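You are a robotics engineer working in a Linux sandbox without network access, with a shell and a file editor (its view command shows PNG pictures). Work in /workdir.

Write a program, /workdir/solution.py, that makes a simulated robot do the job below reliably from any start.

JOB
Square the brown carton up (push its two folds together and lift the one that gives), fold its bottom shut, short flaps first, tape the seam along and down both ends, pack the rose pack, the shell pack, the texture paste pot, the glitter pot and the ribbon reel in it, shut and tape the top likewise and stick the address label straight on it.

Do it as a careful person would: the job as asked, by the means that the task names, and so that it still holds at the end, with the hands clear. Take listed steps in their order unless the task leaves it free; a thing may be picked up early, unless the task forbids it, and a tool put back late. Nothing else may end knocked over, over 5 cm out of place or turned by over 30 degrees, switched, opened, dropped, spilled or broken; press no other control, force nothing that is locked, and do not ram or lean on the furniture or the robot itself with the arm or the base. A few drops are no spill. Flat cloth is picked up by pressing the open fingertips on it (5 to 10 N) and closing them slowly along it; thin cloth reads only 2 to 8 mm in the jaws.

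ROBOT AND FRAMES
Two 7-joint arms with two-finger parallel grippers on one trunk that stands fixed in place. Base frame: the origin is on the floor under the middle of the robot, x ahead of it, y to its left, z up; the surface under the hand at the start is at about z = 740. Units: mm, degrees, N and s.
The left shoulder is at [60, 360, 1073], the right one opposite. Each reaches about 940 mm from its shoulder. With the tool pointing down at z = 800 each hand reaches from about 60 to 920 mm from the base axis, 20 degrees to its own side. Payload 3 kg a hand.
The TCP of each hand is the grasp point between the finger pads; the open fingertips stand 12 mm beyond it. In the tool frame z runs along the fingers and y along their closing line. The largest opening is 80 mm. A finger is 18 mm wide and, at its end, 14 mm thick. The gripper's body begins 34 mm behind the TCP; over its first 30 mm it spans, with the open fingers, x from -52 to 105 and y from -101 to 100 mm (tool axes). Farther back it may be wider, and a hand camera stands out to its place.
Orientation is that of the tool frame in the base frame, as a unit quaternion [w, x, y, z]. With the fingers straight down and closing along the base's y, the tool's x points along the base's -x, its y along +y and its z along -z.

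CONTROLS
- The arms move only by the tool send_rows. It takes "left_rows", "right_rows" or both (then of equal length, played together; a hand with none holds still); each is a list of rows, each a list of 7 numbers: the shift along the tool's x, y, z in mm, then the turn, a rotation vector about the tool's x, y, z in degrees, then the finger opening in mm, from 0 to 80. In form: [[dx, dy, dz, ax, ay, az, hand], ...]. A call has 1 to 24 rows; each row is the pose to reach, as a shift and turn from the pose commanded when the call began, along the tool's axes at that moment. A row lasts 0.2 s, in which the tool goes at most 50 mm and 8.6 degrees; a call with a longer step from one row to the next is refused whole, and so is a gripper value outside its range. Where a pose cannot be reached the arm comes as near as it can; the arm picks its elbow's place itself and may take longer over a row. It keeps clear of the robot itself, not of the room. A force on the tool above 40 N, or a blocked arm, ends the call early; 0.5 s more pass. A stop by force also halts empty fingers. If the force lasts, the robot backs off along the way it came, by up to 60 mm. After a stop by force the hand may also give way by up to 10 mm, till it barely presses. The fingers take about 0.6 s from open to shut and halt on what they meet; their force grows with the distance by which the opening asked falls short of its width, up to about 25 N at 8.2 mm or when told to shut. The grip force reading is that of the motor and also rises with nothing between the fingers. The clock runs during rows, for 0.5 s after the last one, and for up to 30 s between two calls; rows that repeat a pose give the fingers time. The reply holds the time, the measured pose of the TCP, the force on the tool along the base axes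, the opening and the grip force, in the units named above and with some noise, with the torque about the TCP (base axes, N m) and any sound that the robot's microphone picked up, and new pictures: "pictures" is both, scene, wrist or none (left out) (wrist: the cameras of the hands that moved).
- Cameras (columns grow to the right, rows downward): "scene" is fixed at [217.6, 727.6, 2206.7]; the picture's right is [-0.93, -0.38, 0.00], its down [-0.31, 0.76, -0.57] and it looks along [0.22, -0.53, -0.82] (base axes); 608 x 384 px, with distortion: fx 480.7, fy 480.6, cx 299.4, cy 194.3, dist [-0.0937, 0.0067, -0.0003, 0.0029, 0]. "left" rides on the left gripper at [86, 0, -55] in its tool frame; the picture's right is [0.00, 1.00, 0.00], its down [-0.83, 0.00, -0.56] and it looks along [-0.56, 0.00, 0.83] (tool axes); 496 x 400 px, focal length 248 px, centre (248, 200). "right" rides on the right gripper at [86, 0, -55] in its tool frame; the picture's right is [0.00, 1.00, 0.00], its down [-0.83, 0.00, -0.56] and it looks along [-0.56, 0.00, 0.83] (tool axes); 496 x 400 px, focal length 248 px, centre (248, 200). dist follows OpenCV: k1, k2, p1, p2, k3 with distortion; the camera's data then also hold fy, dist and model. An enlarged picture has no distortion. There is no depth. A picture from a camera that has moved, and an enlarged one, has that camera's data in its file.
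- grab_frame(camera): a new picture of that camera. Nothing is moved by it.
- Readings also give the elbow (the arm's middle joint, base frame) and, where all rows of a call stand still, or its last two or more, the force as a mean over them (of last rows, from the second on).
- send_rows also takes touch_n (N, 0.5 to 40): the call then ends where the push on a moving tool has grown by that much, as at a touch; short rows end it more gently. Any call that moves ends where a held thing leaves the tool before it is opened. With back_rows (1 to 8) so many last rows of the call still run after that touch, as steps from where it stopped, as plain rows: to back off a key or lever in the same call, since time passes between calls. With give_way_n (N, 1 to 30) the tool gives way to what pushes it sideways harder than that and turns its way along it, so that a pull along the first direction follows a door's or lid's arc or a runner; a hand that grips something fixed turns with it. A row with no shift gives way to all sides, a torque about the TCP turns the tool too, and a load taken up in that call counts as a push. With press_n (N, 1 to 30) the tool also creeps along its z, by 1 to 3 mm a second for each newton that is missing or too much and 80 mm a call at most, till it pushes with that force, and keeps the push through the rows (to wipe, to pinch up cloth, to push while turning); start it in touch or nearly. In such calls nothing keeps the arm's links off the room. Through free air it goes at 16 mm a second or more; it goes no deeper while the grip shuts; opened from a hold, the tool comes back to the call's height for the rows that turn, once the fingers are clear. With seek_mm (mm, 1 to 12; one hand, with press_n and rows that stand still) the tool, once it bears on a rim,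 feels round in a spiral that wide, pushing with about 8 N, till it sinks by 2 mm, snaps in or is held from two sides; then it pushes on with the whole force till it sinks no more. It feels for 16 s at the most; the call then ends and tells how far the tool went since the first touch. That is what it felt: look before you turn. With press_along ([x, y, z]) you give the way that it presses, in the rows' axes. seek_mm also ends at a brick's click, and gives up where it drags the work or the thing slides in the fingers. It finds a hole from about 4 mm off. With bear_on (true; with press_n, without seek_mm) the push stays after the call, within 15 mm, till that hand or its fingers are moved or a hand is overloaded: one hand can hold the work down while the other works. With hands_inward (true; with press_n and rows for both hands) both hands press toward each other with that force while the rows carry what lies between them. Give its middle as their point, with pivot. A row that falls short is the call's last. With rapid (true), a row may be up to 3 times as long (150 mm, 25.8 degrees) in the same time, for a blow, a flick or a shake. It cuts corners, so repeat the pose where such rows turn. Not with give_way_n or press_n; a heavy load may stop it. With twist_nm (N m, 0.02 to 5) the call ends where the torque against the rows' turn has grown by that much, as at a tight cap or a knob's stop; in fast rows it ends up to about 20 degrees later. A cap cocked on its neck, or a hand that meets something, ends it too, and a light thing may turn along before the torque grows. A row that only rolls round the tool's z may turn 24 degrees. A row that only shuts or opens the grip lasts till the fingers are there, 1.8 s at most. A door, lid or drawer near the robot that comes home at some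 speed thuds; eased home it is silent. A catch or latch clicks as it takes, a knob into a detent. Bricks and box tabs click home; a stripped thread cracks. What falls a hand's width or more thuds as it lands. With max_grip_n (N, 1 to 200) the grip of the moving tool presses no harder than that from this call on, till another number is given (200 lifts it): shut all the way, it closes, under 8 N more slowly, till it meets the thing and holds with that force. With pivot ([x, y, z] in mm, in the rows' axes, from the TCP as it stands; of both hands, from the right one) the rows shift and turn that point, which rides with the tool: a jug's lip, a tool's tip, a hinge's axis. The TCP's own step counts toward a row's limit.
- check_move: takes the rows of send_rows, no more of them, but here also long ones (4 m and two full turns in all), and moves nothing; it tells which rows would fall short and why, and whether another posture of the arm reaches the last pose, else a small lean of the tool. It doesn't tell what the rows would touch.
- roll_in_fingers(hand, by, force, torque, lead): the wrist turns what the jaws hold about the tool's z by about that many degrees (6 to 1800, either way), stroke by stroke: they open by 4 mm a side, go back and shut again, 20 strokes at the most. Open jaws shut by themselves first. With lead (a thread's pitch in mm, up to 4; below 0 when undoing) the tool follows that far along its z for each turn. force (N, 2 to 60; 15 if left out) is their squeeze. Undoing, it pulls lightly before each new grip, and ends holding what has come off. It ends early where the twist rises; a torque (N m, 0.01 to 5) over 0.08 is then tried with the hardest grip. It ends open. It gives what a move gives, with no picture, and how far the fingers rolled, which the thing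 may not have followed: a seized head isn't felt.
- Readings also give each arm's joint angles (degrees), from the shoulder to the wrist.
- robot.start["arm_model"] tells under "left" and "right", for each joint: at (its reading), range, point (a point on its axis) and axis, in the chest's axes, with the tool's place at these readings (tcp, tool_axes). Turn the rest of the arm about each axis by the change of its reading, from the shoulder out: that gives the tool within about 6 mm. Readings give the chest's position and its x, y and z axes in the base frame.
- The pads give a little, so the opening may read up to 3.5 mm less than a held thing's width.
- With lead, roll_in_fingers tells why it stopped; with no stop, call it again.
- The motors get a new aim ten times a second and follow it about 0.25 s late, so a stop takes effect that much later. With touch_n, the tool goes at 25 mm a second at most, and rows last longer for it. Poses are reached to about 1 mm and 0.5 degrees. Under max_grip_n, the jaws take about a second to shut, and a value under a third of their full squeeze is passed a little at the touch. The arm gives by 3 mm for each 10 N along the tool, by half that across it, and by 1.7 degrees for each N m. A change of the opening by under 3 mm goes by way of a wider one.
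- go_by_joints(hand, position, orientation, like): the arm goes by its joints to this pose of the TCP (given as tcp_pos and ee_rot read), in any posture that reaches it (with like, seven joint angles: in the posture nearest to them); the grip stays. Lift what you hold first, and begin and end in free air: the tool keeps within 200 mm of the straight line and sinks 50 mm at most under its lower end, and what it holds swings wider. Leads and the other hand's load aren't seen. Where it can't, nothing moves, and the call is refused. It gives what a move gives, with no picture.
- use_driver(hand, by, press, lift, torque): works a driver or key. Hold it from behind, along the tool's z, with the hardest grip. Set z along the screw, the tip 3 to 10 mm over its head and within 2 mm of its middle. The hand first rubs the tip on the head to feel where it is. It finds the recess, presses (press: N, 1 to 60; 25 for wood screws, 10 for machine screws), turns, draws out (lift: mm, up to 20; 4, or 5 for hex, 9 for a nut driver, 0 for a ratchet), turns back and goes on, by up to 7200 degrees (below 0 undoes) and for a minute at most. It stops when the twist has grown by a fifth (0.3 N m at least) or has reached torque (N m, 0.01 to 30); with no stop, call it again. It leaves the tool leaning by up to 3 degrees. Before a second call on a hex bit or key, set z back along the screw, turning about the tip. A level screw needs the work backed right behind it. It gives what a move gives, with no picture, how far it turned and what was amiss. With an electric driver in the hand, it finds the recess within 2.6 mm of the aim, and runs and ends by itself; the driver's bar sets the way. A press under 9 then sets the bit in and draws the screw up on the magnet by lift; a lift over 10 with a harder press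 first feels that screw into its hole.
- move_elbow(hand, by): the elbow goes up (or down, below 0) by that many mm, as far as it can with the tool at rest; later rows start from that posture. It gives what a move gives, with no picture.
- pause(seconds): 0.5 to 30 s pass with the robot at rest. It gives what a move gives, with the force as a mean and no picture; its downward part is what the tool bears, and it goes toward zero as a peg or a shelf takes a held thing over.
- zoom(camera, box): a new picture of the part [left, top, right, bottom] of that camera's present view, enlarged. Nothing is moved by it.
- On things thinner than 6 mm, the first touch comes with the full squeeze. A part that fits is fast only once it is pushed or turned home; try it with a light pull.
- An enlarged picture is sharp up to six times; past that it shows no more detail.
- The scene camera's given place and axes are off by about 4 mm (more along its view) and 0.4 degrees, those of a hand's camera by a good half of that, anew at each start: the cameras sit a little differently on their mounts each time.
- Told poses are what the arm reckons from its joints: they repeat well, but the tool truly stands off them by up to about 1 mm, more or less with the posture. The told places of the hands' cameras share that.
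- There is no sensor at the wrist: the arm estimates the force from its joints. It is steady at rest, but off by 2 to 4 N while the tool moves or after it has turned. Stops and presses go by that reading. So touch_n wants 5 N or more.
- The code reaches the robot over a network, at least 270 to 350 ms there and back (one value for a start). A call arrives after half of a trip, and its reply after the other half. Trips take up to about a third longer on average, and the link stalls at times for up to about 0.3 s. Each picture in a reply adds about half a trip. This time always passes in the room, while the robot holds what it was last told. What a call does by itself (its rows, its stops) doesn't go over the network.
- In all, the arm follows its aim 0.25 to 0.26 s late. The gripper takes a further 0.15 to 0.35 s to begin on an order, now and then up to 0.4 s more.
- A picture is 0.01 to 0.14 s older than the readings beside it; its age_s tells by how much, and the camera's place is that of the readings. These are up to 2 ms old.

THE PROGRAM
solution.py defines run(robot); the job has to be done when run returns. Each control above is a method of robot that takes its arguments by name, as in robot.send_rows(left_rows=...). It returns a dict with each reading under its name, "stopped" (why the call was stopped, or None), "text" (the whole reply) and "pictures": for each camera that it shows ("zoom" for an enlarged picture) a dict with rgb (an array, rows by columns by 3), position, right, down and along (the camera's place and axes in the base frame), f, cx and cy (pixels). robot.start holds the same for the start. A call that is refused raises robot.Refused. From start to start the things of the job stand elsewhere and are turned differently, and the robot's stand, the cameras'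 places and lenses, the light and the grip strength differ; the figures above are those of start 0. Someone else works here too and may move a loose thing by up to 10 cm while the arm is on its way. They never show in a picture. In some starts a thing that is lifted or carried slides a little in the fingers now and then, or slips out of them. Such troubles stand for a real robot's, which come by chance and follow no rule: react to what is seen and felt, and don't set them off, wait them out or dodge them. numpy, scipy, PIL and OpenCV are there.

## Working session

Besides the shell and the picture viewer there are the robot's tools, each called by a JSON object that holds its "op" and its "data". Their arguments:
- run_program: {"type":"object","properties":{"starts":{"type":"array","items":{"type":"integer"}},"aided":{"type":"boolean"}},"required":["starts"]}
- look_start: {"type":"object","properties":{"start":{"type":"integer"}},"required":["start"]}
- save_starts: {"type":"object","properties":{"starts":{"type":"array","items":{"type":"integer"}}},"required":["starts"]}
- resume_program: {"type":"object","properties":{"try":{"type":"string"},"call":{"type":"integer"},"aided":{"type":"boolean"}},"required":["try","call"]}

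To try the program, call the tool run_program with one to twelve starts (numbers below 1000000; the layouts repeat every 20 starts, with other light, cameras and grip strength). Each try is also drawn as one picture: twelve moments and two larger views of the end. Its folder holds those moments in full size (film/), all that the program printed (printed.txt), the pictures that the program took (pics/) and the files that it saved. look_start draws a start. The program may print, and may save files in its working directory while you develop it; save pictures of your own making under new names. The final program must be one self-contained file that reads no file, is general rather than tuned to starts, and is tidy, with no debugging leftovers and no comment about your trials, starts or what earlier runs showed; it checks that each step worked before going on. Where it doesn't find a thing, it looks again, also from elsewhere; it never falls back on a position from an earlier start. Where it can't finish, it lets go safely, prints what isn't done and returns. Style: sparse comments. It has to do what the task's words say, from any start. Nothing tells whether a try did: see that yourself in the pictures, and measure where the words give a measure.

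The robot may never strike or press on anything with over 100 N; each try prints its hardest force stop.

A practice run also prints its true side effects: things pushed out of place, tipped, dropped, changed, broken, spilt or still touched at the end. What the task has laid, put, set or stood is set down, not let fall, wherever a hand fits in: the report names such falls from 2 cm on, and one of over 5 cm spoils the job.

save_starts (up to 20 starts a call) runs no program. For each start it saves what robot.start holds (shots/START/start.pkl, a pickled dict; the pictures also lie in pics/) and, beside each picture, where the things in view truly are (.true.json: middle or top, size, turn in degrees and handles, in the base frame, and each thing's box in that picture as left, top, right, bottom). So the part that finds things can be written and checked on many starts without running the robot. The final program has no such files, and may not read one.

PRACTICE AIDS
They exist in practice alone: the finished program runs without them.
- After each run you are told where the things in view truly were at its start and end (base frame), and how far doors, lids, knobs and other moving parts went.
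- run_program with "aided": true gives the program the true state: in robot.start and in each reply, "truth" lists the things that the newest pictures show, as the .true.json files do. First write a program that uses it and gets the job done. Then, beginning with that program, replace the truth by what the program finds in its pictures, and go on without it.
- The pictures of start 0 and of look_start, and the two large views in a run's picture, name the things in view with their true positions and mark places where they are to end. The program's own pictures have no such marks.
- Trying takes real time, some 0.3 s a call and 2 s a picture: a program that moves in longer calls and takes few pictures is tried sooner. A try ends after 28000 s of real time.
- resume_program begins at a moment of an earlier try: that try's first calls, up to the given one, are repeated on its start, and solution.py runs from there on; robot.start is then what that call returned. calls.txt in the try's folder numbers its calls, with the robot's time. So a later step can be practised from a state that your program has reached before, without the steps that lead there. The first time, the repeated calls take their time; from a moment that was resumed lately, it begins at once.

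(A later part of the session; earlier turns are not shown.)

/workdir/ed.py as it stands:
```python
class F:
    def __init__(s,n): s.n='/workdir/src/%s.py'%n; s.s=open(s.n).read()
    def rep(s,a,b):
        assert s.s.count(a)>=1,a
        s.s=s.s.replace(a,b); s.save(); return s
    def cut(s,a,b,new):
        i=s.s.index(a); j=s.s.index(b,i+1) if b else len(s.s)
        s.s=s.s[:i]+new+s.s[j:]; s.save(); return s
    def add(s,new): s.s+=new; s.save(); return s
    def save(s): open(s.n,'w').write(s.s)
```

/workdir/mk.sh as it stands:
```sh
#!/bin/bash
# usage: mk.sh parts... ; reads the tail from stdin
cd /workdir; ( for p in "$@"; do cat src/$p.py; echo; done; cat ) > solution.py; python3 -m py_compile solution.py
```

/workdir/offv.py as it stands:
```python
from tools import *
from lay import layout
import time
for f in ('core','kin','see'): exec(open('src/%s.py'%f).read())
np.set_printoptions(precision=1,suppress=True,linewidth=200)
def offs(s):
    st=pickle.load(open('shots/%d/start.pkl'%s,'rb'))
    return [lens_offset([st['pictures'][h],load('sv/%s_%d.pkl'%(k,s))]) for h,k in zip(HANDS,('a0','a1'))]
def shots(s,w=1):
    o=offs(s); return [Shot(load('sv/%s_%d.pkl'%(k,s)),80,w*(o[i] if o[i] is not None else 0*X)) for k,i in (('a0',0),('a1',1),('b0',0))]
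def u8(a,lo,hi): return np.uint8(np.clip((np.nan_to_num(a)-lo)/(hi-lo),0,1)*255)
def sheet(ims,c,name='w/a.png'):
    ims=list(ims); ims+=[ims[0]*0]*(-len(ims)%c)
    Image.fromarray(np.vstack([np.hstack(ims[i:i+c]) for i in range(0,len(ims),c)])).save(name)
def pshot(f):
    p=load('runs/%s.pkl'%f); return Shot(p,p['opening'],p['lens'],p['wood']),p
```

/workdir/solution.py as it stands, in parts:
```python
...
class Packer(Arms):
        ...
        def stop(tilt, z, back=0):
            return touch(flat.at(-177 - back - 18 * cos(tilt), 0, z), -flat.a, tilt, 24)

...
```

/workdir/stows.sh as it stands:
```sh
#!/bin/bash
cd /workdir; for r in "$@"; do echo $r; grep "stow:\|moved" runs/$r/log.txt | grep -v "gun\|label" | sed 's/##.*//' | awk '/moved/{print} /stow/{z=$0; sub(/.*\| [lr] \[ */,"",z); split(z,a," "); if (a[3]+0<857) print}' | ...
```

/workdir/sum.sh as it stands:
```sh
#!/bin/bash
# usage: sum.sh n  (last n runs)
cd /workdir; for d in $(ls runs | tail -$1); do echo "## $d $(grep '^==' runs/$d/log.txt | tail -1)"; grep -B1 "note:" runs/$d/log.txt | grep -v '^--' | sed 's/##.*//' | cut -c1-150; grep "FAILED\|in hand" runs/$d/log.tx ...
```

{"op": "run_program", "data": {"starts": [246,258,243,241], "aided": true}}

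```text
start 246: the program ran to its end; ended at 1058 s after 428 calls; force stops 0; side effects: rose pack was let fall 2 cm into its place; picture: runs/086_start246/film.png
truly, at the start (base frame, mm): brown carton middle [639.0, -241.0, 742.0], turned -60.0 degrees; rose pack middle [685.0, -34.0, 761.0], turned 85.0 degrees; brown carton inside top [600.0, -263.0, 813.0], turned -60.0 degrees; shell pack middle [696.0, 86.0, 759.0], turned 85.0 degrees; texture paste pot middle [594.0, -46.0, 766.0], turned 85.0 degrees; glitter pot middle [601.0, 34.0, 765.0], turned 85.0 degrees; ribbon reel middle [608.0, 113.0, 759.0], turned 85.0 degrees; address label middle [813.0, 58.0, 815.0], turned -110.0 degrees; brown carton back bottom flap middle [633.0, -405.0, 751.0], turned to 0.0 degrees (shut 90.0, open 0.0); brown carton back wall middle [708.0, -363.0, 751.0], turned to 178.0 degrees (shut 90.0, open 0.0); brown carton front bottom flap middle [563.0, -284.0, 742.0], turned to 0.0 degrees (shut 90.0, open 0.0); brown carton right bottom flap middle [651.0, -430.0, 744.0], turned to -0.0 degrees (shut 90.0, open 0.0); brown carton left bottom flap middle [552.0, -256.0, 748.0], turned to 0.0 degrees (shut 90.0, open 0.0); brown carton left wall middle [624.0, -215.0, 748.0], turned to 2.0 degrees (shut 90.0, open 0.0); brown carton back top flap middle [783.0, -320.0, 751.0], turned to 0.0 degrees (shut 90.0, open 0.0); brown carton front top flap middle [714.0, -198.0, 742.0], turned to 0.0 degrees (shut 90.0, open 0.0)
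truly, at the end (base frame, mm): brown carton middle [620.0, -359.0, 792.0], turned -170.0 degrees; address label middle [595.0, -258.0, 845.0], turned -79.0 degrees; brown carton right top flap middle [539.0, -299.0, 839.0], turned to 89.9 degrees (shut 90.0, open 0.0); brown carton front top flap middle [614.0, -324.0, 843.0], turned to 90.2 degrees (shut 90.0, open 0.0); brown carton right wall middle [504.0, -307.0, 792.0], turned to 87.8 degrees (shut 90.0, open 0.0); brown carton back top flap middle [595.0, -253.0, 843.0], turned to 90.2 degrees (shut 90.0, open 0.0)
truly, parts that move: brown carton back bottom flap turns from 90 (shut) to 0 (open) degrees: 0 at the start, -1.5 to 90.3 on the way, 90 at the end; brown carton back wall turns from 90 (shut) to 0 (open) degrees: 178 at the start, 45 to 178 on the way, 92.2 at the end; brown carton front bottom flap turns from 90 (shut) to 0 (open) degrees: 0 at the start, -0.3 to 90.3 on the way, 90 at the end; brown carton right bottom flap turns from 90 (shut) to 0 (open) degrees: -0 at the start, -0 to 113.6 on the way, 89.7 at the end; brown carton left bottom flap turns from 90 (shut) to 0 (open) degrees: 0 at the start, 0 to 112.2 on the way, 89.7 at the end; brown carton left wall turns from 90 (shut) to 0 (open) degrees: 2 at the start, 2 to 135 on the way, 87.8 at the end; brown carton back top flap turns from 90 (shut) to 0 (open) degrees: 0 at the start, -97.4 to 90.3 on the way, 90.2 at the end; brown carton front top flap turns from 90 (shut) to 0 (open) degrees: 0 at the start, -98.1 to 90.3 on the way, 90.2 at the end

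start 258: the program ran to its end; ended at 1089 s after 432 calls; force stops 0; side effects: rose pack was let fall 2 cm into its place; picture: runs/086_start258/film.png
truly, at the start (base frame, mm): rose pack middle [643.0, 4.0, 761.0], turned 88.0 degrees; brown carton inside top [691.0, -265.0, 813.0], turned -120.0 degrees; shell pack middle [648.0, 124.0, 759.0], turned 88.0 degrees; texture paste pot middle [553.0, -13.0, 766.0], turned 88.0 degrees; glitter pot middle [556.0, 67.0, 765.0], turned 88.0 degrees; ribbon reel middle [559.0, 147.0, 759.0], turned 88.0 degrees; address label middle [756.0, -3.0, 815.0], turned -62.0 degrees; brown carton back bottom flap middle [586.0, -366.0, 751.0], turned to 0.0 degrees (shut 90.0, open 0.0); brown carton back wall middle [661.0, -409.0, 751.0], turned to 178.0 degrees (shut 90.0, open 0.0); brown carton front bottom flap middle [655.0, -244.0, 742.0], turned to 0.0 degrees (shut 90.0, open 0.0); brown carton left bottom flap middle [673.0, -220.0, 748.0], turned to 0.0 degrees (shut 90.0, open 0.0); brown carton left wall middle [745.0, -261.0, 748.0], turned to 2.0 degrees (shut 90.0, open 0.0); brown carton back top flap middle [736.0, -452.0, 751.0], turned to 0.0 degrees (shut 90.0, open 0.0); brown carton front top flap middle [805.0, -330.0, 742.0], turned to 0.0 degrees (shut 90.0, open 0.0); brown carton left top flap middle [817.0, -302.0, 748.0], turned to 0.0 degrees (shut 90.0, open 0.0)
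truly, at the end (base frame, mm): brown carton middle [617.0, -338.0, 792.0], turned -168.0 degrees; address label middle [597.0, -237.0, 845.0], turned -77.0 degrees; brown carton right top flap middle [535.0, -281.0, 839.0], turned to 89.9 degrees (shut 90.0, open 0.0); brown carton front top flap middle [610.0, -303.0, 843.0], turned to 90.2 degrees (shut 90.0, open 0.0); brown carton right wall middle [501.0, -289.0, 792.0], turned to 88.0 degrees (shut 90.0, open 0.0); brown carton back top flap middle [591.0, -234.0, 843.0], turned to 90.2 degrees (shut 90.0, open 0.0)
truly, parts that move: brown carton back bottom flap turns from 90 (shut) to 0 (open) degrees: 0 at the start, -1.5 to 90.3 on the way, 90 at the end; brown carton back wall turns from 90 (shut) to 0 (open) degrees: 178 at the start, 45 to 178 on the way, 92 at the end; brown carton front bottom flap turns from 90 (shut) to 0 (open) degrees: 0 at the start, -0.4 to 90.3 on the way, 90 at the end; brown carton left bottom flap turns from 90 (shut) to 0 (open) degrees: 0 at the start, 0 to 112.5 on the way, 89.7 at the end; brown carton left wall turns from 90 (shut) to 0 (open) degrees: 2 at the start, 2 to 135 on the way, 88 at the end; brown carton back top flap turns from 90 (shut) to 0 (open) degrees: 0 at the start, -95.9 to 90.3 on the way, 90.2 at the end; brown carton front top flap turns from 90 (shut) to 0 (open) degrees: 0 at the start, -97.3 to 90.3 on the way, 90.2 at the end; brown carton left top flap turns from 90 (shut) to 0 (open) degrees: 0 at the start, -2.1 to 110.5 on the way, 89.9 at the end

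start 243: the program ran to its end; ended at 1053 s after 420 calls; force stops 1, the hardest at 40 N; side effects: shell pack was let fall 2 cm into its place; picture: runs/086_start243/film.png
truly, at the start (base frame, mm): brown carton middle [622.0, -297.0, 742.0], turned -95.0 degrees; rose pack middle [668.0, -13.0, 761.0], turned 109.0 degrees; brown carton inside top [578.0, -294.0, 813.0], turned -95.0 degrees; shell pack middle [629.0, 100.0, 759.0], turned 109.0 degrees; texture paste pot middle [590.0, -61.0, 766.0], turned 109.0 degrees; glitter pot middle [564.0, 14.0, 765.0], turned 109.0 degrees; ribbon reel middle [537.0, 90.0, 759.0], turned 109.0 degrees; address label middle [778.0, 11.0, 815.0], turned -103.0 degrees; brown carton back bottom flap middle [524.0, -430.0, 751.0], turned to 0.0 degrees (shut 90.0, open 0.0); brown carton back wall middle [610.0, -437.0, 751.0], turned to 178.0 degrees (shut 90.0, open 0.0); brown carton front bottom flap middle [536.0, -290.0, 742.0], turned to 0.0 degrees (shut 90.0, open 0.0); order board middle [606.0, 29.0, 743.0], turned 109.0 degrees; brown carton back top flap middle [696.0, -444.0, 751.0], turned to 0.0 degrees (shut 90.0, open 0.0); brown carton left bottom flap middle [542.0, -260.0, 748.0], turned to 0.0 degrees (shut 90.0, open 0.0); brown carton left wall middle [625.0, -267.0, 748.0], turned to 2.0 degrees (shut 90.0, open 0.0); brown carton front top flap middle [708.0, -305.0, 742.0], turned to 0.0 degrees (shut 90.0, open 0.0)
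truly, at the end (base frame, mm): brown carton middle [577.0, -385.0, 792.0], turned -167.0 degrees; address label middle [549.0, -283.0, 845.0], turned -76.0 degrees; brown carton right top flap middle [493.0, -330.0, 839.0], turned to 89.8 degrees (shut 90.0, open 0.0); brown carton front top flap middle [569.0, -350.0, 843.0], turned to 90.2 degrees (shut 90.0, open 0.0); brown carton right wall middle [459.0, -339.0, 792.0], turned to 87.7 degrees (shut 90.0, open 0.0); brown carton back top flap middle [547.0, -281.0, 843.0], turned to 90.2 degrees (shut 90.0, open 0.0); brown carton left top flap middle [623.0, -301.0, 839.0], turned to 89.8 degrees (shut 90.0, open 0.0); brown carton back wall middle [539.0, -246.0, 792.0], turned to 92.3 degrees (shut 90.0, open 0.0)
truly, parts that move: brown carton back bottom flap turns from 90 (shut) to 0 (open) degrees: 0 at the start, -1.5 to 90.3 on the way, 90 at the end; brown carton back wall turns from 90 (shut) to 0 (open) degrees: 178 at the start, 45 to 178 on the way, 92.3 at the end; brown carton front bottom flap turns from 90 (shut) to 0 (open) degrees: 0 at the start, -0.6 to 90.3 on the way, 90 at the end; brown carton back top flap turns from 90 (shut) to 0 (open) degrees: 0 at the start, -97.3 to 90.3 on the way, 90.2 at the end; brown carton left bottom flap turns from 90 (shut) to 0 (open) degrees: 0 at the start, 0 to 112.5 on the way, 89.7 at the end; brown carton left wall turns from 90 (shut) to 0 (open) degrees: 2 at the start, 2 to 135 on the way, 87.7 at the end; brown carton front top flap turns from 90 (shut) to 0 (open) degrees: 0 at the start, -97.1 to 90.3 on the way, 90.2 at the end; brown carton left top flap turns from 90 (shut) to 0 (open) degrees: 0 at the start, -0.8 to 110.4 on the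 way, 89.8 at the end

start 241: the program ran to its end; ended at 1017 s after 408 calls; force stops 1, the hardest at 40 N; side effects: rose pack was let fall 2 cm into its place; picture: runs/086_start241/film.png
truly, at the start (base frame, mm): brown carton middle [657.0, -148.0, 742.0], turned -114.0 degrees; rose pack middle [599.0, 88.0, 761.0], turned 86.0 degrees; brown carton inside top [616.0, -130.0, 813.0], turned -114.0 degrees; shell pack middle [607.0, 208.0, 759.0], turned 86.0 degrees; texture paste pot middle [507.0, 74.0, 766.0], turned 86.0 degrees; glitter pot middle [513.0, 154.0, 765.0], turned 86.0 degrees; ribbon reel middle [518.0, 234.0, 759.0], turned 86.0 degrees; address label middle [708.0, 75.0, 815.0], turned -83.0 degrees; brown carton back bottom flap middle [521.0, -241.0, 751.0], turned to 0.0 degrees (shut 90.0, open 0.0); brown carton back wall middle [600.0, -276.0, 751.0], turned to 178.0 degrees (shut 90.0, open 0.0); brown carton right bottom flap middle [513.0, -270.0, 744.0], turned to -0.0 degrees (shut 90.0, open 0.0); brown carton right wall middle [588.0, -304.0, 744.0], turned to 2.0 degrees (shut 90.0, open 0.0); brown carton back top flap middle [679.0, -311.0, 751.0], turned to 0.0 degrees (shut 90.0, open 0.0); brown carton right top flap middle [663.0, -337.0, 744.0], turned to -0.0 degrees (shut 90.0, open 0.0); brown carton front bottom flap middle [578.0, -113.0, 742.0], turned to 0.0 degrees (shut 90.0, open 0.0); brown carton left bottom flap middle [594.0, -87.0, 748.0], turned to 0.0 degrees (shut 90.0, open 0.0)
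truly, at the end (base frame, mm): brown carton middle [560.0, -261.0, 792.0], turned -165.0 degrees; address label middle [530.0, -160.0, 845.0], turned -74.0 degrees; brown carton right top flap middle [474.0, -208.0, 839.0], turned to 89.8 degrees (shut 90.0, open 0.0); brown carton front top flap middle [551.0, -226.0, 843.0], turned to 90.2 degrees (shut 90.0, open 0.0); teal tape gun middle [628.0, -583.0, 769.0], turned 16.0 degrees; brown carton right wall middle [440.0, -219.0, 792.0], turned to 87.3 degrees (shut 90.0, open 0.0)
truly, parts that move: brown carton back bottom flap turns from 90 (shut) to 0 (open) degrees: 0 at the start, -1.9 to 90.3 on the way, 90 at the end; brown carton back wall turns from 90 (shut) to 0 (open) degrees: 178 at the start, 45 to 178 on the way, 92.7 at the end; brown carton right bottom flap turns from 90 (shut) to 0 (open) degrees: -0 at the start, -0 to 114.3 on the way, 89.7 at the end; brown carton right wall turns from 90 (shut) to 0 (open) degrees: 2 at the start, 2 to 135 on the way, 87.3 at the end; brown carton back top flap turns from 90 (shut) to 0 (open) degrees: 0 at the start, -97.9 to 90.3 on the way, 90.2 at the end; brown carton right top flap turns from 90 (shut) to 0 (open) degrees: -0 at the start, -0 to 109 on the way, 89.8 at the end; brown carton front bottom flap turns from 90 (shut) to 0 (open) degrees: 0 at the start, -0.4 to 90.3 on the way, 90 at the end; brown carton left bottom flap turns from 90 (shut) to 0 (open) degrees: 0 at the start, 0 to 112.3 on the way, 89.7 at the end
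```

```bash
cd /workdir && ./sum.sh 4; for d in runs/086*; do grep -c '^  p.* pack/hunt' $d/log.txt; done; python3 - 086_start246 086_start258 086_start243 086_start241 < tails.py; ./stows.sh 086_start246 086_start243 | head -40
```

```text
## 086_start241 == label t=1010.7
  . 20 t40 square/pry:830 | l [542 -102 753] F[0 -1 1] w24.4 
   note: stopped in row 6 (left hand): the force on the tool passed its limit at 40 N (the readings are from after the stop); the commanded pose is no
    in hand ((0.7), (-1.3)) (array([-28.1, 16.7, -0.3]), 91) grip 34.7
    in hand ((0.5), (-0.4)) (array([-27.7, 17.2, 0.6]), 91) grip 35.1
## 086_start243 == label t=1047.6
  . 36 t74 square/pry:834 | l [544 -233 758] F[0 1 0] w23.9 | r [534 -458 900] F[-1 3 -2] w39.9 
   note: stopped in row 7 (left hand): the force on the tool passed its limit at 40 N (the readings are from after the stop); the commanded pose is no
    in hand ((1.2), (-1.2)) (array([-27.8, 16.5, -0.7]), 92) grip 29.9
    in hand ((0.6), (-0.0)) (array([-27.9, 17.5, 0.5]), 91) grip 29.7
## 086_start246 == label t=1052.1
  . 168 t438 take/park/rise:701 | l [685 -32 1045] F[-2 -2 -1] w80.0 
   note: left hand out of reach, approached as far as the arm can: row 2 (row 2: the arm is stretched; short by 16.0 mm and 0.0 degrees)
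    in hand ((0.2), (-1.0)) (array([-27.7, 16.8, -0.5]), 90) grip 33.7
    in hand ((0.3), (-0.3)) (array([-27.8, 17.8, 0.1]), 90) grip 34.3
## 086_start258 == label t=1083.5
    in hand ((0.5), (0.3)) (array([-27.5, 16.8, 1.1]), 90) grip 37.3
    in hand ((1.2), (0.4)) (array([-27.7, 17.4, 0.2]), 91) grip 37.5
0
0
0
0
086_start246: tape1 near 63mm(1.14) tape1 far 64mm(1.02) tape2 near 100mm(1.04) tape2 far 100mm(1.05) label [-3.6 32.3] 0.4 deg
086_start258: tape1 near 63mm(1.11) tape1 far 64mm(1.08) tape2 near 100mm(1.01) tape2 far 100mm(1.10) label [ 3.3 31.6] 1.2 deg
086_start243: tape1 near 62mm(1.16) tape1 far 64mm(0.93) tape2 near 100mm(0.97) tape2 far 100mm(1.04) label [-1.8 34.3] 0.6 deg
086_start241: tape1 near 63mm(1.10) tape1 far 62mm(1.08) tape2 near 100mm(1.04) tape2 far 100mm(1.06) label [ 0.5 33.4] 0.5 deg
086_start246
  . 182 t473 pack/stow:1251 | r [559 -296 814] F[-2 -2 18] w58.0 
    moved rose pack [685. -34. 761.] -> [581. -296. 762.] -173.0 5 [744.0, 780.0]
    moved shell pack [696. 86. 759.] -> [658. 46. 759.] 80.0 0 [746.0, 772.0]
  . 223 t571 pack/stow:1251 | r [663 -281 815] F[4 2 19] w53.8 
    moved shell pack [658. 46. 759.] -> [645. -283. 775.] 7.0 27 [747.0, 803.0]
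    moved glitter pot [601. 34. 765.] -> [587. 26. 765.] 84.0 0 [746.0, 784.0]
  . 246 t621 pack/stow:1251 | r [661 -282 831] F[0 0 2] w50.8 
  . 247 t623 pack/stow:1252 | r [661 -283 830] F[1 1 3] w59.7 
    moved texture paste pot [594. -46. 766.] -> [674. -280. 796.] -160.0 27 [764.0, 828.0]
  . 271 t675 pack/stow:1251 | r [556 -297 824] F[1 0 4] w36.7 
  . 272 t677 pack/stow:1252 | r [556 -297 824] F[0 -2 3] w45.7 
    moved glitter pot [587. 26. 765.] -> [556. -297. 797.] -105.0 4 [777.0, 818.0]
  . 296 t732 pack/stow:1251 | r [606 -291 830] F[-1 1 4] w50.7 
  . 297 t734 pack/stow:1252 | r [606 -291 830] F[0 1 2] w59.7 
    moved glitter pot [556. -297. 797.] -> [552. -297. 798.] -105.0 5 [777.0, 819.0]
    moved ribbon reel [608. 113. 759.] -> [599. -291. 802.] -100.0 37 [772.0, 832.0]
    moved rose pack [578. -297. 762.] -> [574. -298. 762.] -172.0 1 [747.0, 777.0]
    moved shell pack [646. -283. 774.] -> [642. -284. 776.] 8.0 29 [747.0, 804.0]
    moved glitter pot [553. -298. 798.] -> [547. -298. 796.] -104.0 1 [777.0, 815.0]
    moved ribbon reel [599. -291. 802.] -> [595. -291. 803.] -101.0 37 [772.0, 834.0]
    moved ribbon reel [595. -291. 803.] -> [591. -293. 802.] -101.0 35 [772.0, 832.0]
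    moved texture paste pot [672. -281. 795.] -> [672. -276. 794.] -156.0 29 [762.0, 827.0]
    moved ribbon reel [590. -293. 802.] -> [589. -289. 802.] -101.0 34 [772.0, 832.0]
086_start243
  . 193 t501 pack/stow:1251 | r [519 -323 813] F[-2 -3 17] w57.8 
    moved rose pack [668. -13. 761.] -> [528. -325. 762.] -169.0 0 [747.0, 777.0]
  . 217 t558 pack/stow:1251 | r [621 -303 814] F[2 1 18] w53.6 
    moved shell pack [629. 100. 759.] -> [611. -305. 760.] -169.0 0 [747.0, 773.0]
  . 240 t612 pack/stow:1251 | r [622 -303 824] F[1 0 6] w50.9 
  . 241 t615 pack/stow:1252 | r [622 -303 826] F[0 1 3] w60.0 
    moved texture paste pot [590. -61. 766.] -> [624. -303. 793.] -135.0 0 [773.0, 813.0]
  . 265 t668 pack/stow:1251 | r [518 -323 825] F[1 -3 3] w36.9 
  . 266 t671 pack/stow:1252 | r [518 -323 826] F[0 -3 1] w46.0 
    moved glitter pot [564. 14. 765.] -> [517. -324. 796.] 45.0 0 [777.0, 815.0]
  . 290 t725 pack/stow:1251 | r [567 -312 815] F[0 3 19] w59.7 
    moved ribbon reel [537. 90. 759.] -> [570. -312. 789.] 30.0 8 [772.0, 807.0]
    moved texture paste pot [626. -302. 793.] -> [622. -303. 793.] -135.0 0 [773.0, 813.0]
    moved glitter pot [518. -324. 796.] -> [513. -325. 796.] 45.0 0 [777.0, 815.0]
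    moved rose pack [525. -326. 762.] -> [516. -331. 762.] -167.0 0 [747.0, 777.0]
```

View /workdir/runs/086_start241/film.png

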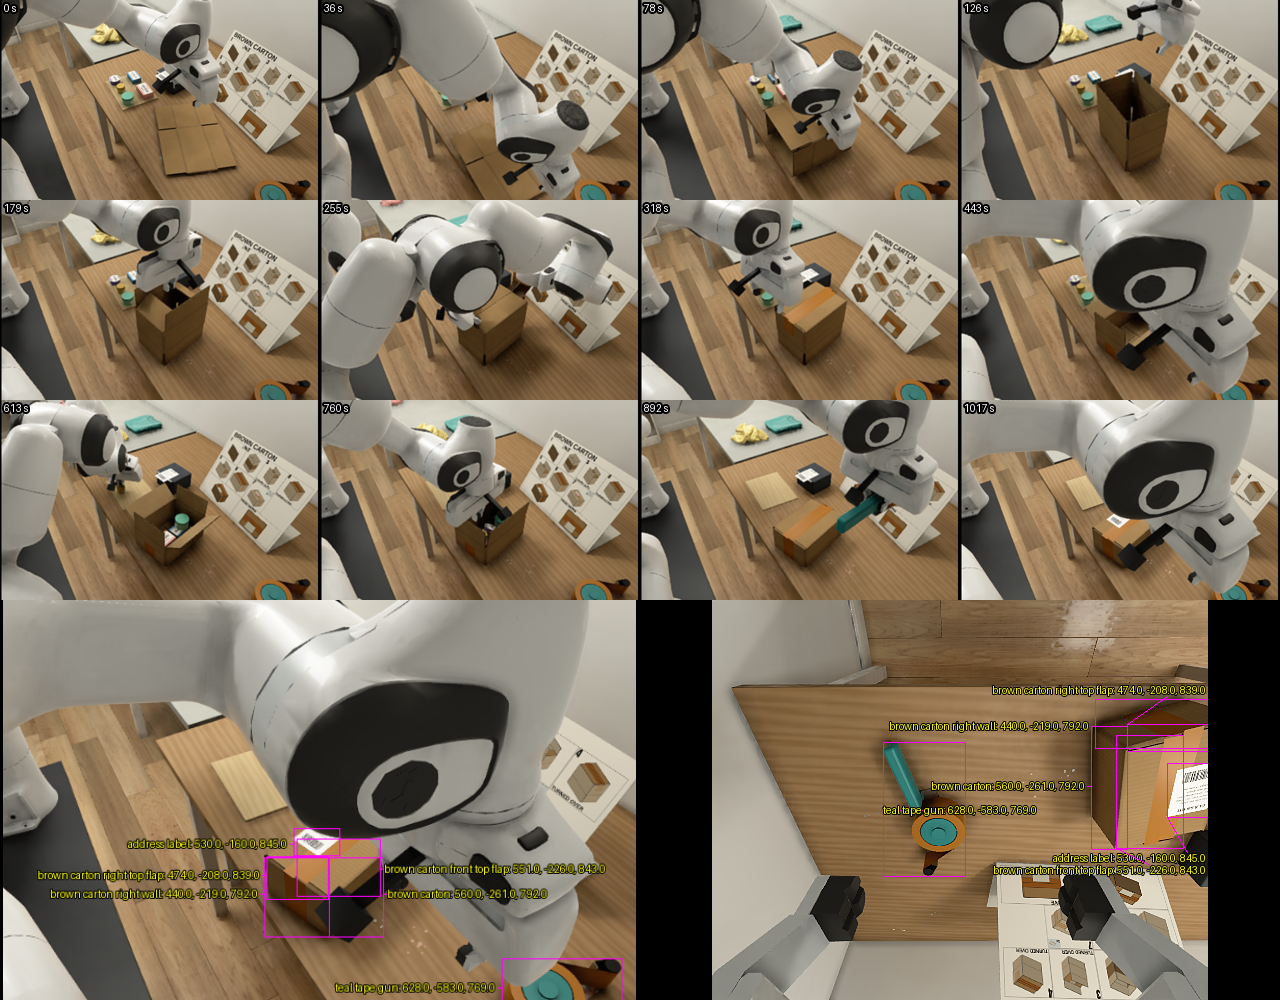

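```bash
cd /workdir && sed -n '828,836p' solution.py; grep -n "square/pry" -A0 runs/086_start241/log.txt | head -24 | cut -c1-170; echo; grep "square/pry" runs/086_start243/log.txt | head -20 | cut -c1-170; echo; for d in runs/0{79,8}*; do grep -B1 "note: stopped.*limit" $d/log.txt | grep -v "note:\|^--" | awk -v d=$d '{print d,$4}'; done
```

```text
        self.ready('left', [stop(tilt, 110 + first), stop(tilt, 0), stop(26, 0)])
        self.path({'left': [stop(tilt, 60), stop(tilt, 10)], 'right': [hook(first, 22, 50), hook(first, 22)]}, speed=100)
        self.move('left', *stop(tilt, -6), touch_n=7, speed=12)
        floor = self.pos('left')[2] - stop(tilt, 0)[0][2] + 0.6
        self.move('left', *stop(tilt, floor))
        for deg, squeeze, tilt in zip(degs, squeezes, tilts):
            self.path({'right': [hook(deg, -squeeze)], 'left': [stop(tilt, floor + 2 * (deg > 45))]}, speed=25, hold=1)
            if deg == 0 and self.force('right') @ flat.a < 10:
                raise Missed
21:  . 17 t32 square/pry/ready:179 | r [524 -438 866] F[-1 1 -1] w80.1 ## r[-13 9 2 141 22 33 -27]337
22:  . 18 t36 square/pry/ready:179 | l [543 -102 862] F[2 3 -1] w80.1 ## l[32 36 12 101 -8 43 -44]327
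23:  . 19 t38 square/pry:829 | l [542 -102 763] F[2 2 -1] w24.4 | r [525 -438 767] F[-2 0 1] w69.9 ## l[34 47 11 98 -11 35 -44]227 r[-15 25 5 138 28 21 -34]239
24:  . 20 t40 square/pry:830 | l [542 -102 753] F[0 -1 1] w24.4 ## l[34 48 10 98 -11 34 -44]217
--
26:  . 21 t42 square/pry:830 | l [542 -102 753] F[0 0 0] w24.4 ## l[34 48 10 98 -11 34 -44]217
27:  . 22 t43 square/pry:832 | l [543 -102 753] F[0 0 0] w24.4 ## l[34 48 10 98 -11 34 -44]217
28:  . 23 t46 square/pry:834 | l [545 -91 753] F[-2 22 3] w24.7 | r [528 -405 768] F[0 -23 1] w73.6 ## l[33 48 10 98 -11 35 -44]218 r[-11 25 5 139 28 18 -29]239
29:  . 24 t48 square/pry:834 | l [545 -91 753] F[-1 22 4] w24.7 | r [528 -404 778] F[-2 -19 0] w73.3 ## l[33 48 10 98 -11 35 -44]218 r[-10 23 5 140 27 19 -28]249
30:  . 25 t50 square/pry:834 | l [545 -92 753] F[-1 21 3] w24.7 | r [528 -402 798] F[-2 -16 1] w72.5 ## l[33 48 10 98 -11 34 -44]218 r[-10 20 4 141 26 22 -27]267
31:  . 26 t52 square/pry:834 | l [544 -96 752] F[0 13 0] w24.4 | r [528 -392 834] F[-2 -8 3] w71.5 ## l[34 48 10 98 -11 34 -43]217 r[-8 14 4 142 24 26 -23]303
32:  . 27 t55 square/pry:834 | l [543 -98 754] F[0 6 -1] w24.4 | r [529 -370 867] F[0 -4 0] w70.7 ## l[26 48 16 103 -7 25 -50]206 r[-7 9 4 143 22 30 -19]335
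33:  . 28 t58 square/pry:834 | l [543 -97 757] F[-1 2 -3] w24.4 | r [530 -345 889] F[-2 -2 -1] w55.6 ## l[17 49 25 107 -3 17 -57]194 r[-5 6 5 143 21 33 -15]356
34:  . 29 t60 square/pry:834 | l [544 -97 758] F[0 4 -1] w24.4 | r [532 -319 901] F[-2 -3 0] w40.3 ## l[10 52 31 109 -2 12 -62]185 r[-3 4 6 143 20 34 -11]366
35:  . 30 t62 square/pry:837 | r [532 -318 898] F[0 -2 1] w40.0 ## r[-3 4 6 143 20 33 -10]363
36:  . 31 t63 square/pry:840 | r [532 -316 898] F[-2 -7 13] w40.3 ## r[-3 5 7 143 20 33 -10]363
37:  . 32 t66 square/pry:841 | l [549 14 894] F[-1 -1 -1] w24.4 ## l[-17 29 49 126 6 22 -72]327
38:  . 33 t72 square/pry:842 | r [538 -191 861] F[-1 -2 4] w39.8 ## r[6 14 12 138 20 25 3]322
39:  . 34 t74 square/pry:842 | r [539 -188 861] F[1 -5 12] w39.8 ## r[7 14 12 138 19 25 4]322
40:  . 35 t78 square/pry:844 | r [533 -287 903] F[0 2 -2] w39.8 ## r[-1 4 8 142 21 34 -8]368

  . 25 t47 square/pry/ready:179 | r [527 -575 868] F[-2 4 -1] w80.2 ## r[-25 16 -2 130 18 41 -38]342
  . 26 t51 square/pry/ready:179 | l [543 -238 861] F[0 0 -1] w80.2 ## l[44 54 10 67 -8 58 -38]325
  . 27 t53 square/pry:829 | l [543 -239 763] F[-1 -1 0] w23.9 | r [528 -575 766] F[-3 3 -1] w69.9 ## l[45 65 9 63 -9 52 -39]227 r[-26 30 1 128 23 29 -44]241
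  . 28 t56 square/pry:830 | l [544 -238 753] F[0 2 0] w23.9 ## l[45 66 9 62 -9 51 -39]217
  . 29 t57 square/pry:832 | l [543 -238 753] F[1 2 -1] w23.9 ## l[45 66 9 63 -9 50 -38]217
  . 30 t60 square/pry:834 | l [546 -230 753] F[-2 20 4] w23.9 | r [530 -542 769] F[-1 -17 0] w73.7 ## l[45 65 8 64 -9 50 -39]218 r[-23 28 1 131 23 26 -40]242
  . 31 t62 square/pry:834 | l [547 -230 753] F[-2 20 4] w23.9 | r [530 -542 779] F[-1 -17 0] w73.3 ## l[45 65 8 64 -9 50 -39]218 r[-23 27 1 132 22 27 -39]252
  . 32 t64 square/pry:834 | l [547 -230 753] F[-1 19 5] w23.9 | r [530 -539 798] F[0 -12 1] w72.6 ## l[45 65 9 64 -9 50 -39]217 r[-22 24 1 133 22 29 -38]270
  . 33 t66 square/pry:834 | l [546 -232 752] F[1 13 1] w23.9 | r [531 -529 834] F[0 -4 -1] w71.4 ## l[45 65 9 63 -9 50 -39]217 r[-22 18 0 134 20 33 -36]306
  . 34 t69 square/pry:834 | l [544 -234 754] F[0 5 -2] w23.9 | r [532 -508 866] F[-1 0 -1] w70.7 ## l[40 62 13 73 -6 38 -43]204 r[-20 13 0 136 19 36 -32]338
  . 35 t71 square/pry:834 | l [544 -234 757] F[1 2 -3] w23.9 | r [533 -482 889] F[0 0 -2] w55.5 ## l[34 61 20 80 -3 27 -48]190 r[-18 9 2 137 19 38 -29]359
  . 36 t74 square/pry:834 | l [544 -233 758] F[0 1 0] w23.9 | r [534 -458 900] F[-1 3 -2] w39.9 ## l[29 62 24 83 -1 21 -53]179 r[-16 6 3 138 18 39 -26]370
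  . 37 t75 square/pry:834 | l [544 -233 758] F[1 3 -1] w23.9 | r [534 -456 900] F[-1 2 -1] w39.9 ## l[29 62 24 83 -1 21 -53]180 r[-16 7 3 138 18 38 -26]369
  . 38 t77 square/pry:837 | r [534 -456 898] F[0 -4 1] w39.9 ## r[-16 7 3 139 18 38 -26]367
  . 39 t78 square/pry:840 | r [534 -453 897] F[-5 -8 15] w40.3 ## r[-16 7 3 139 18 37 -25]366
  . 40 t81 square/pry:841 | l [548 -122 895] F[0 0 -1] w23.9 ## l[10 36 35 109 5 24 -60]320
  . 41 t87 square/pry:842 | r [539 -328 861] F[-2 -4 9] w39.9 ## r[-7 11 9 141 21 28 -14]327
  . 42 t89 square/pry:842 | r [540 -325 861] F[0 -7 15] w39.9 ## r[-7 11 9 141 20 28 -13]327
  . 43 t93 square/pry:844 | r [535 -423 903] F[0 -2 0] w39.5 ## r[-14 5 4 140 19 38 -23]372

runs/082_start226 pack/take:1213
runs/086_start241 square/pry:830
runs/086_start243 square/pry:834
```

```bash
cd /workdir && python3 - <<'E'
from ed import F
F('job').rep("stop(tilt, floor + 2 * (deg > 45))","stop(tilt, floor + max(deg - 45, 0) / 7)")
E
./mk.sh core kin see job main </dev/null && cp solution.py w/final_a.py && wc solution.py && awk 'length>130' solution.py | wc -l && grep -n '#' solution.py
```

```text
 1372  8981 68457 solution.py
7
13:GIVE = 0.55  # mm a newton by which a pressing hand stays short of its aim
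253:# Colours as (red - green, blue - green) in log units, relative to the table's wood.
257:# Telling colour, length, width and height.
631:# Where the fingertips go along the carton, the hand's lean there, the thing's slant, and the grip's depth and offset.
1061:        # At both ends the way lies inside the wall: the gun gives in the grip, and that sets the push.
1066:                # The side of the carton pushes a drooped head straight.
1156:        a -= np.sign(a * lean) * np.interp(z, (27, 36), (0, 10))  # the hand's body has to pass a short flap's edge
```

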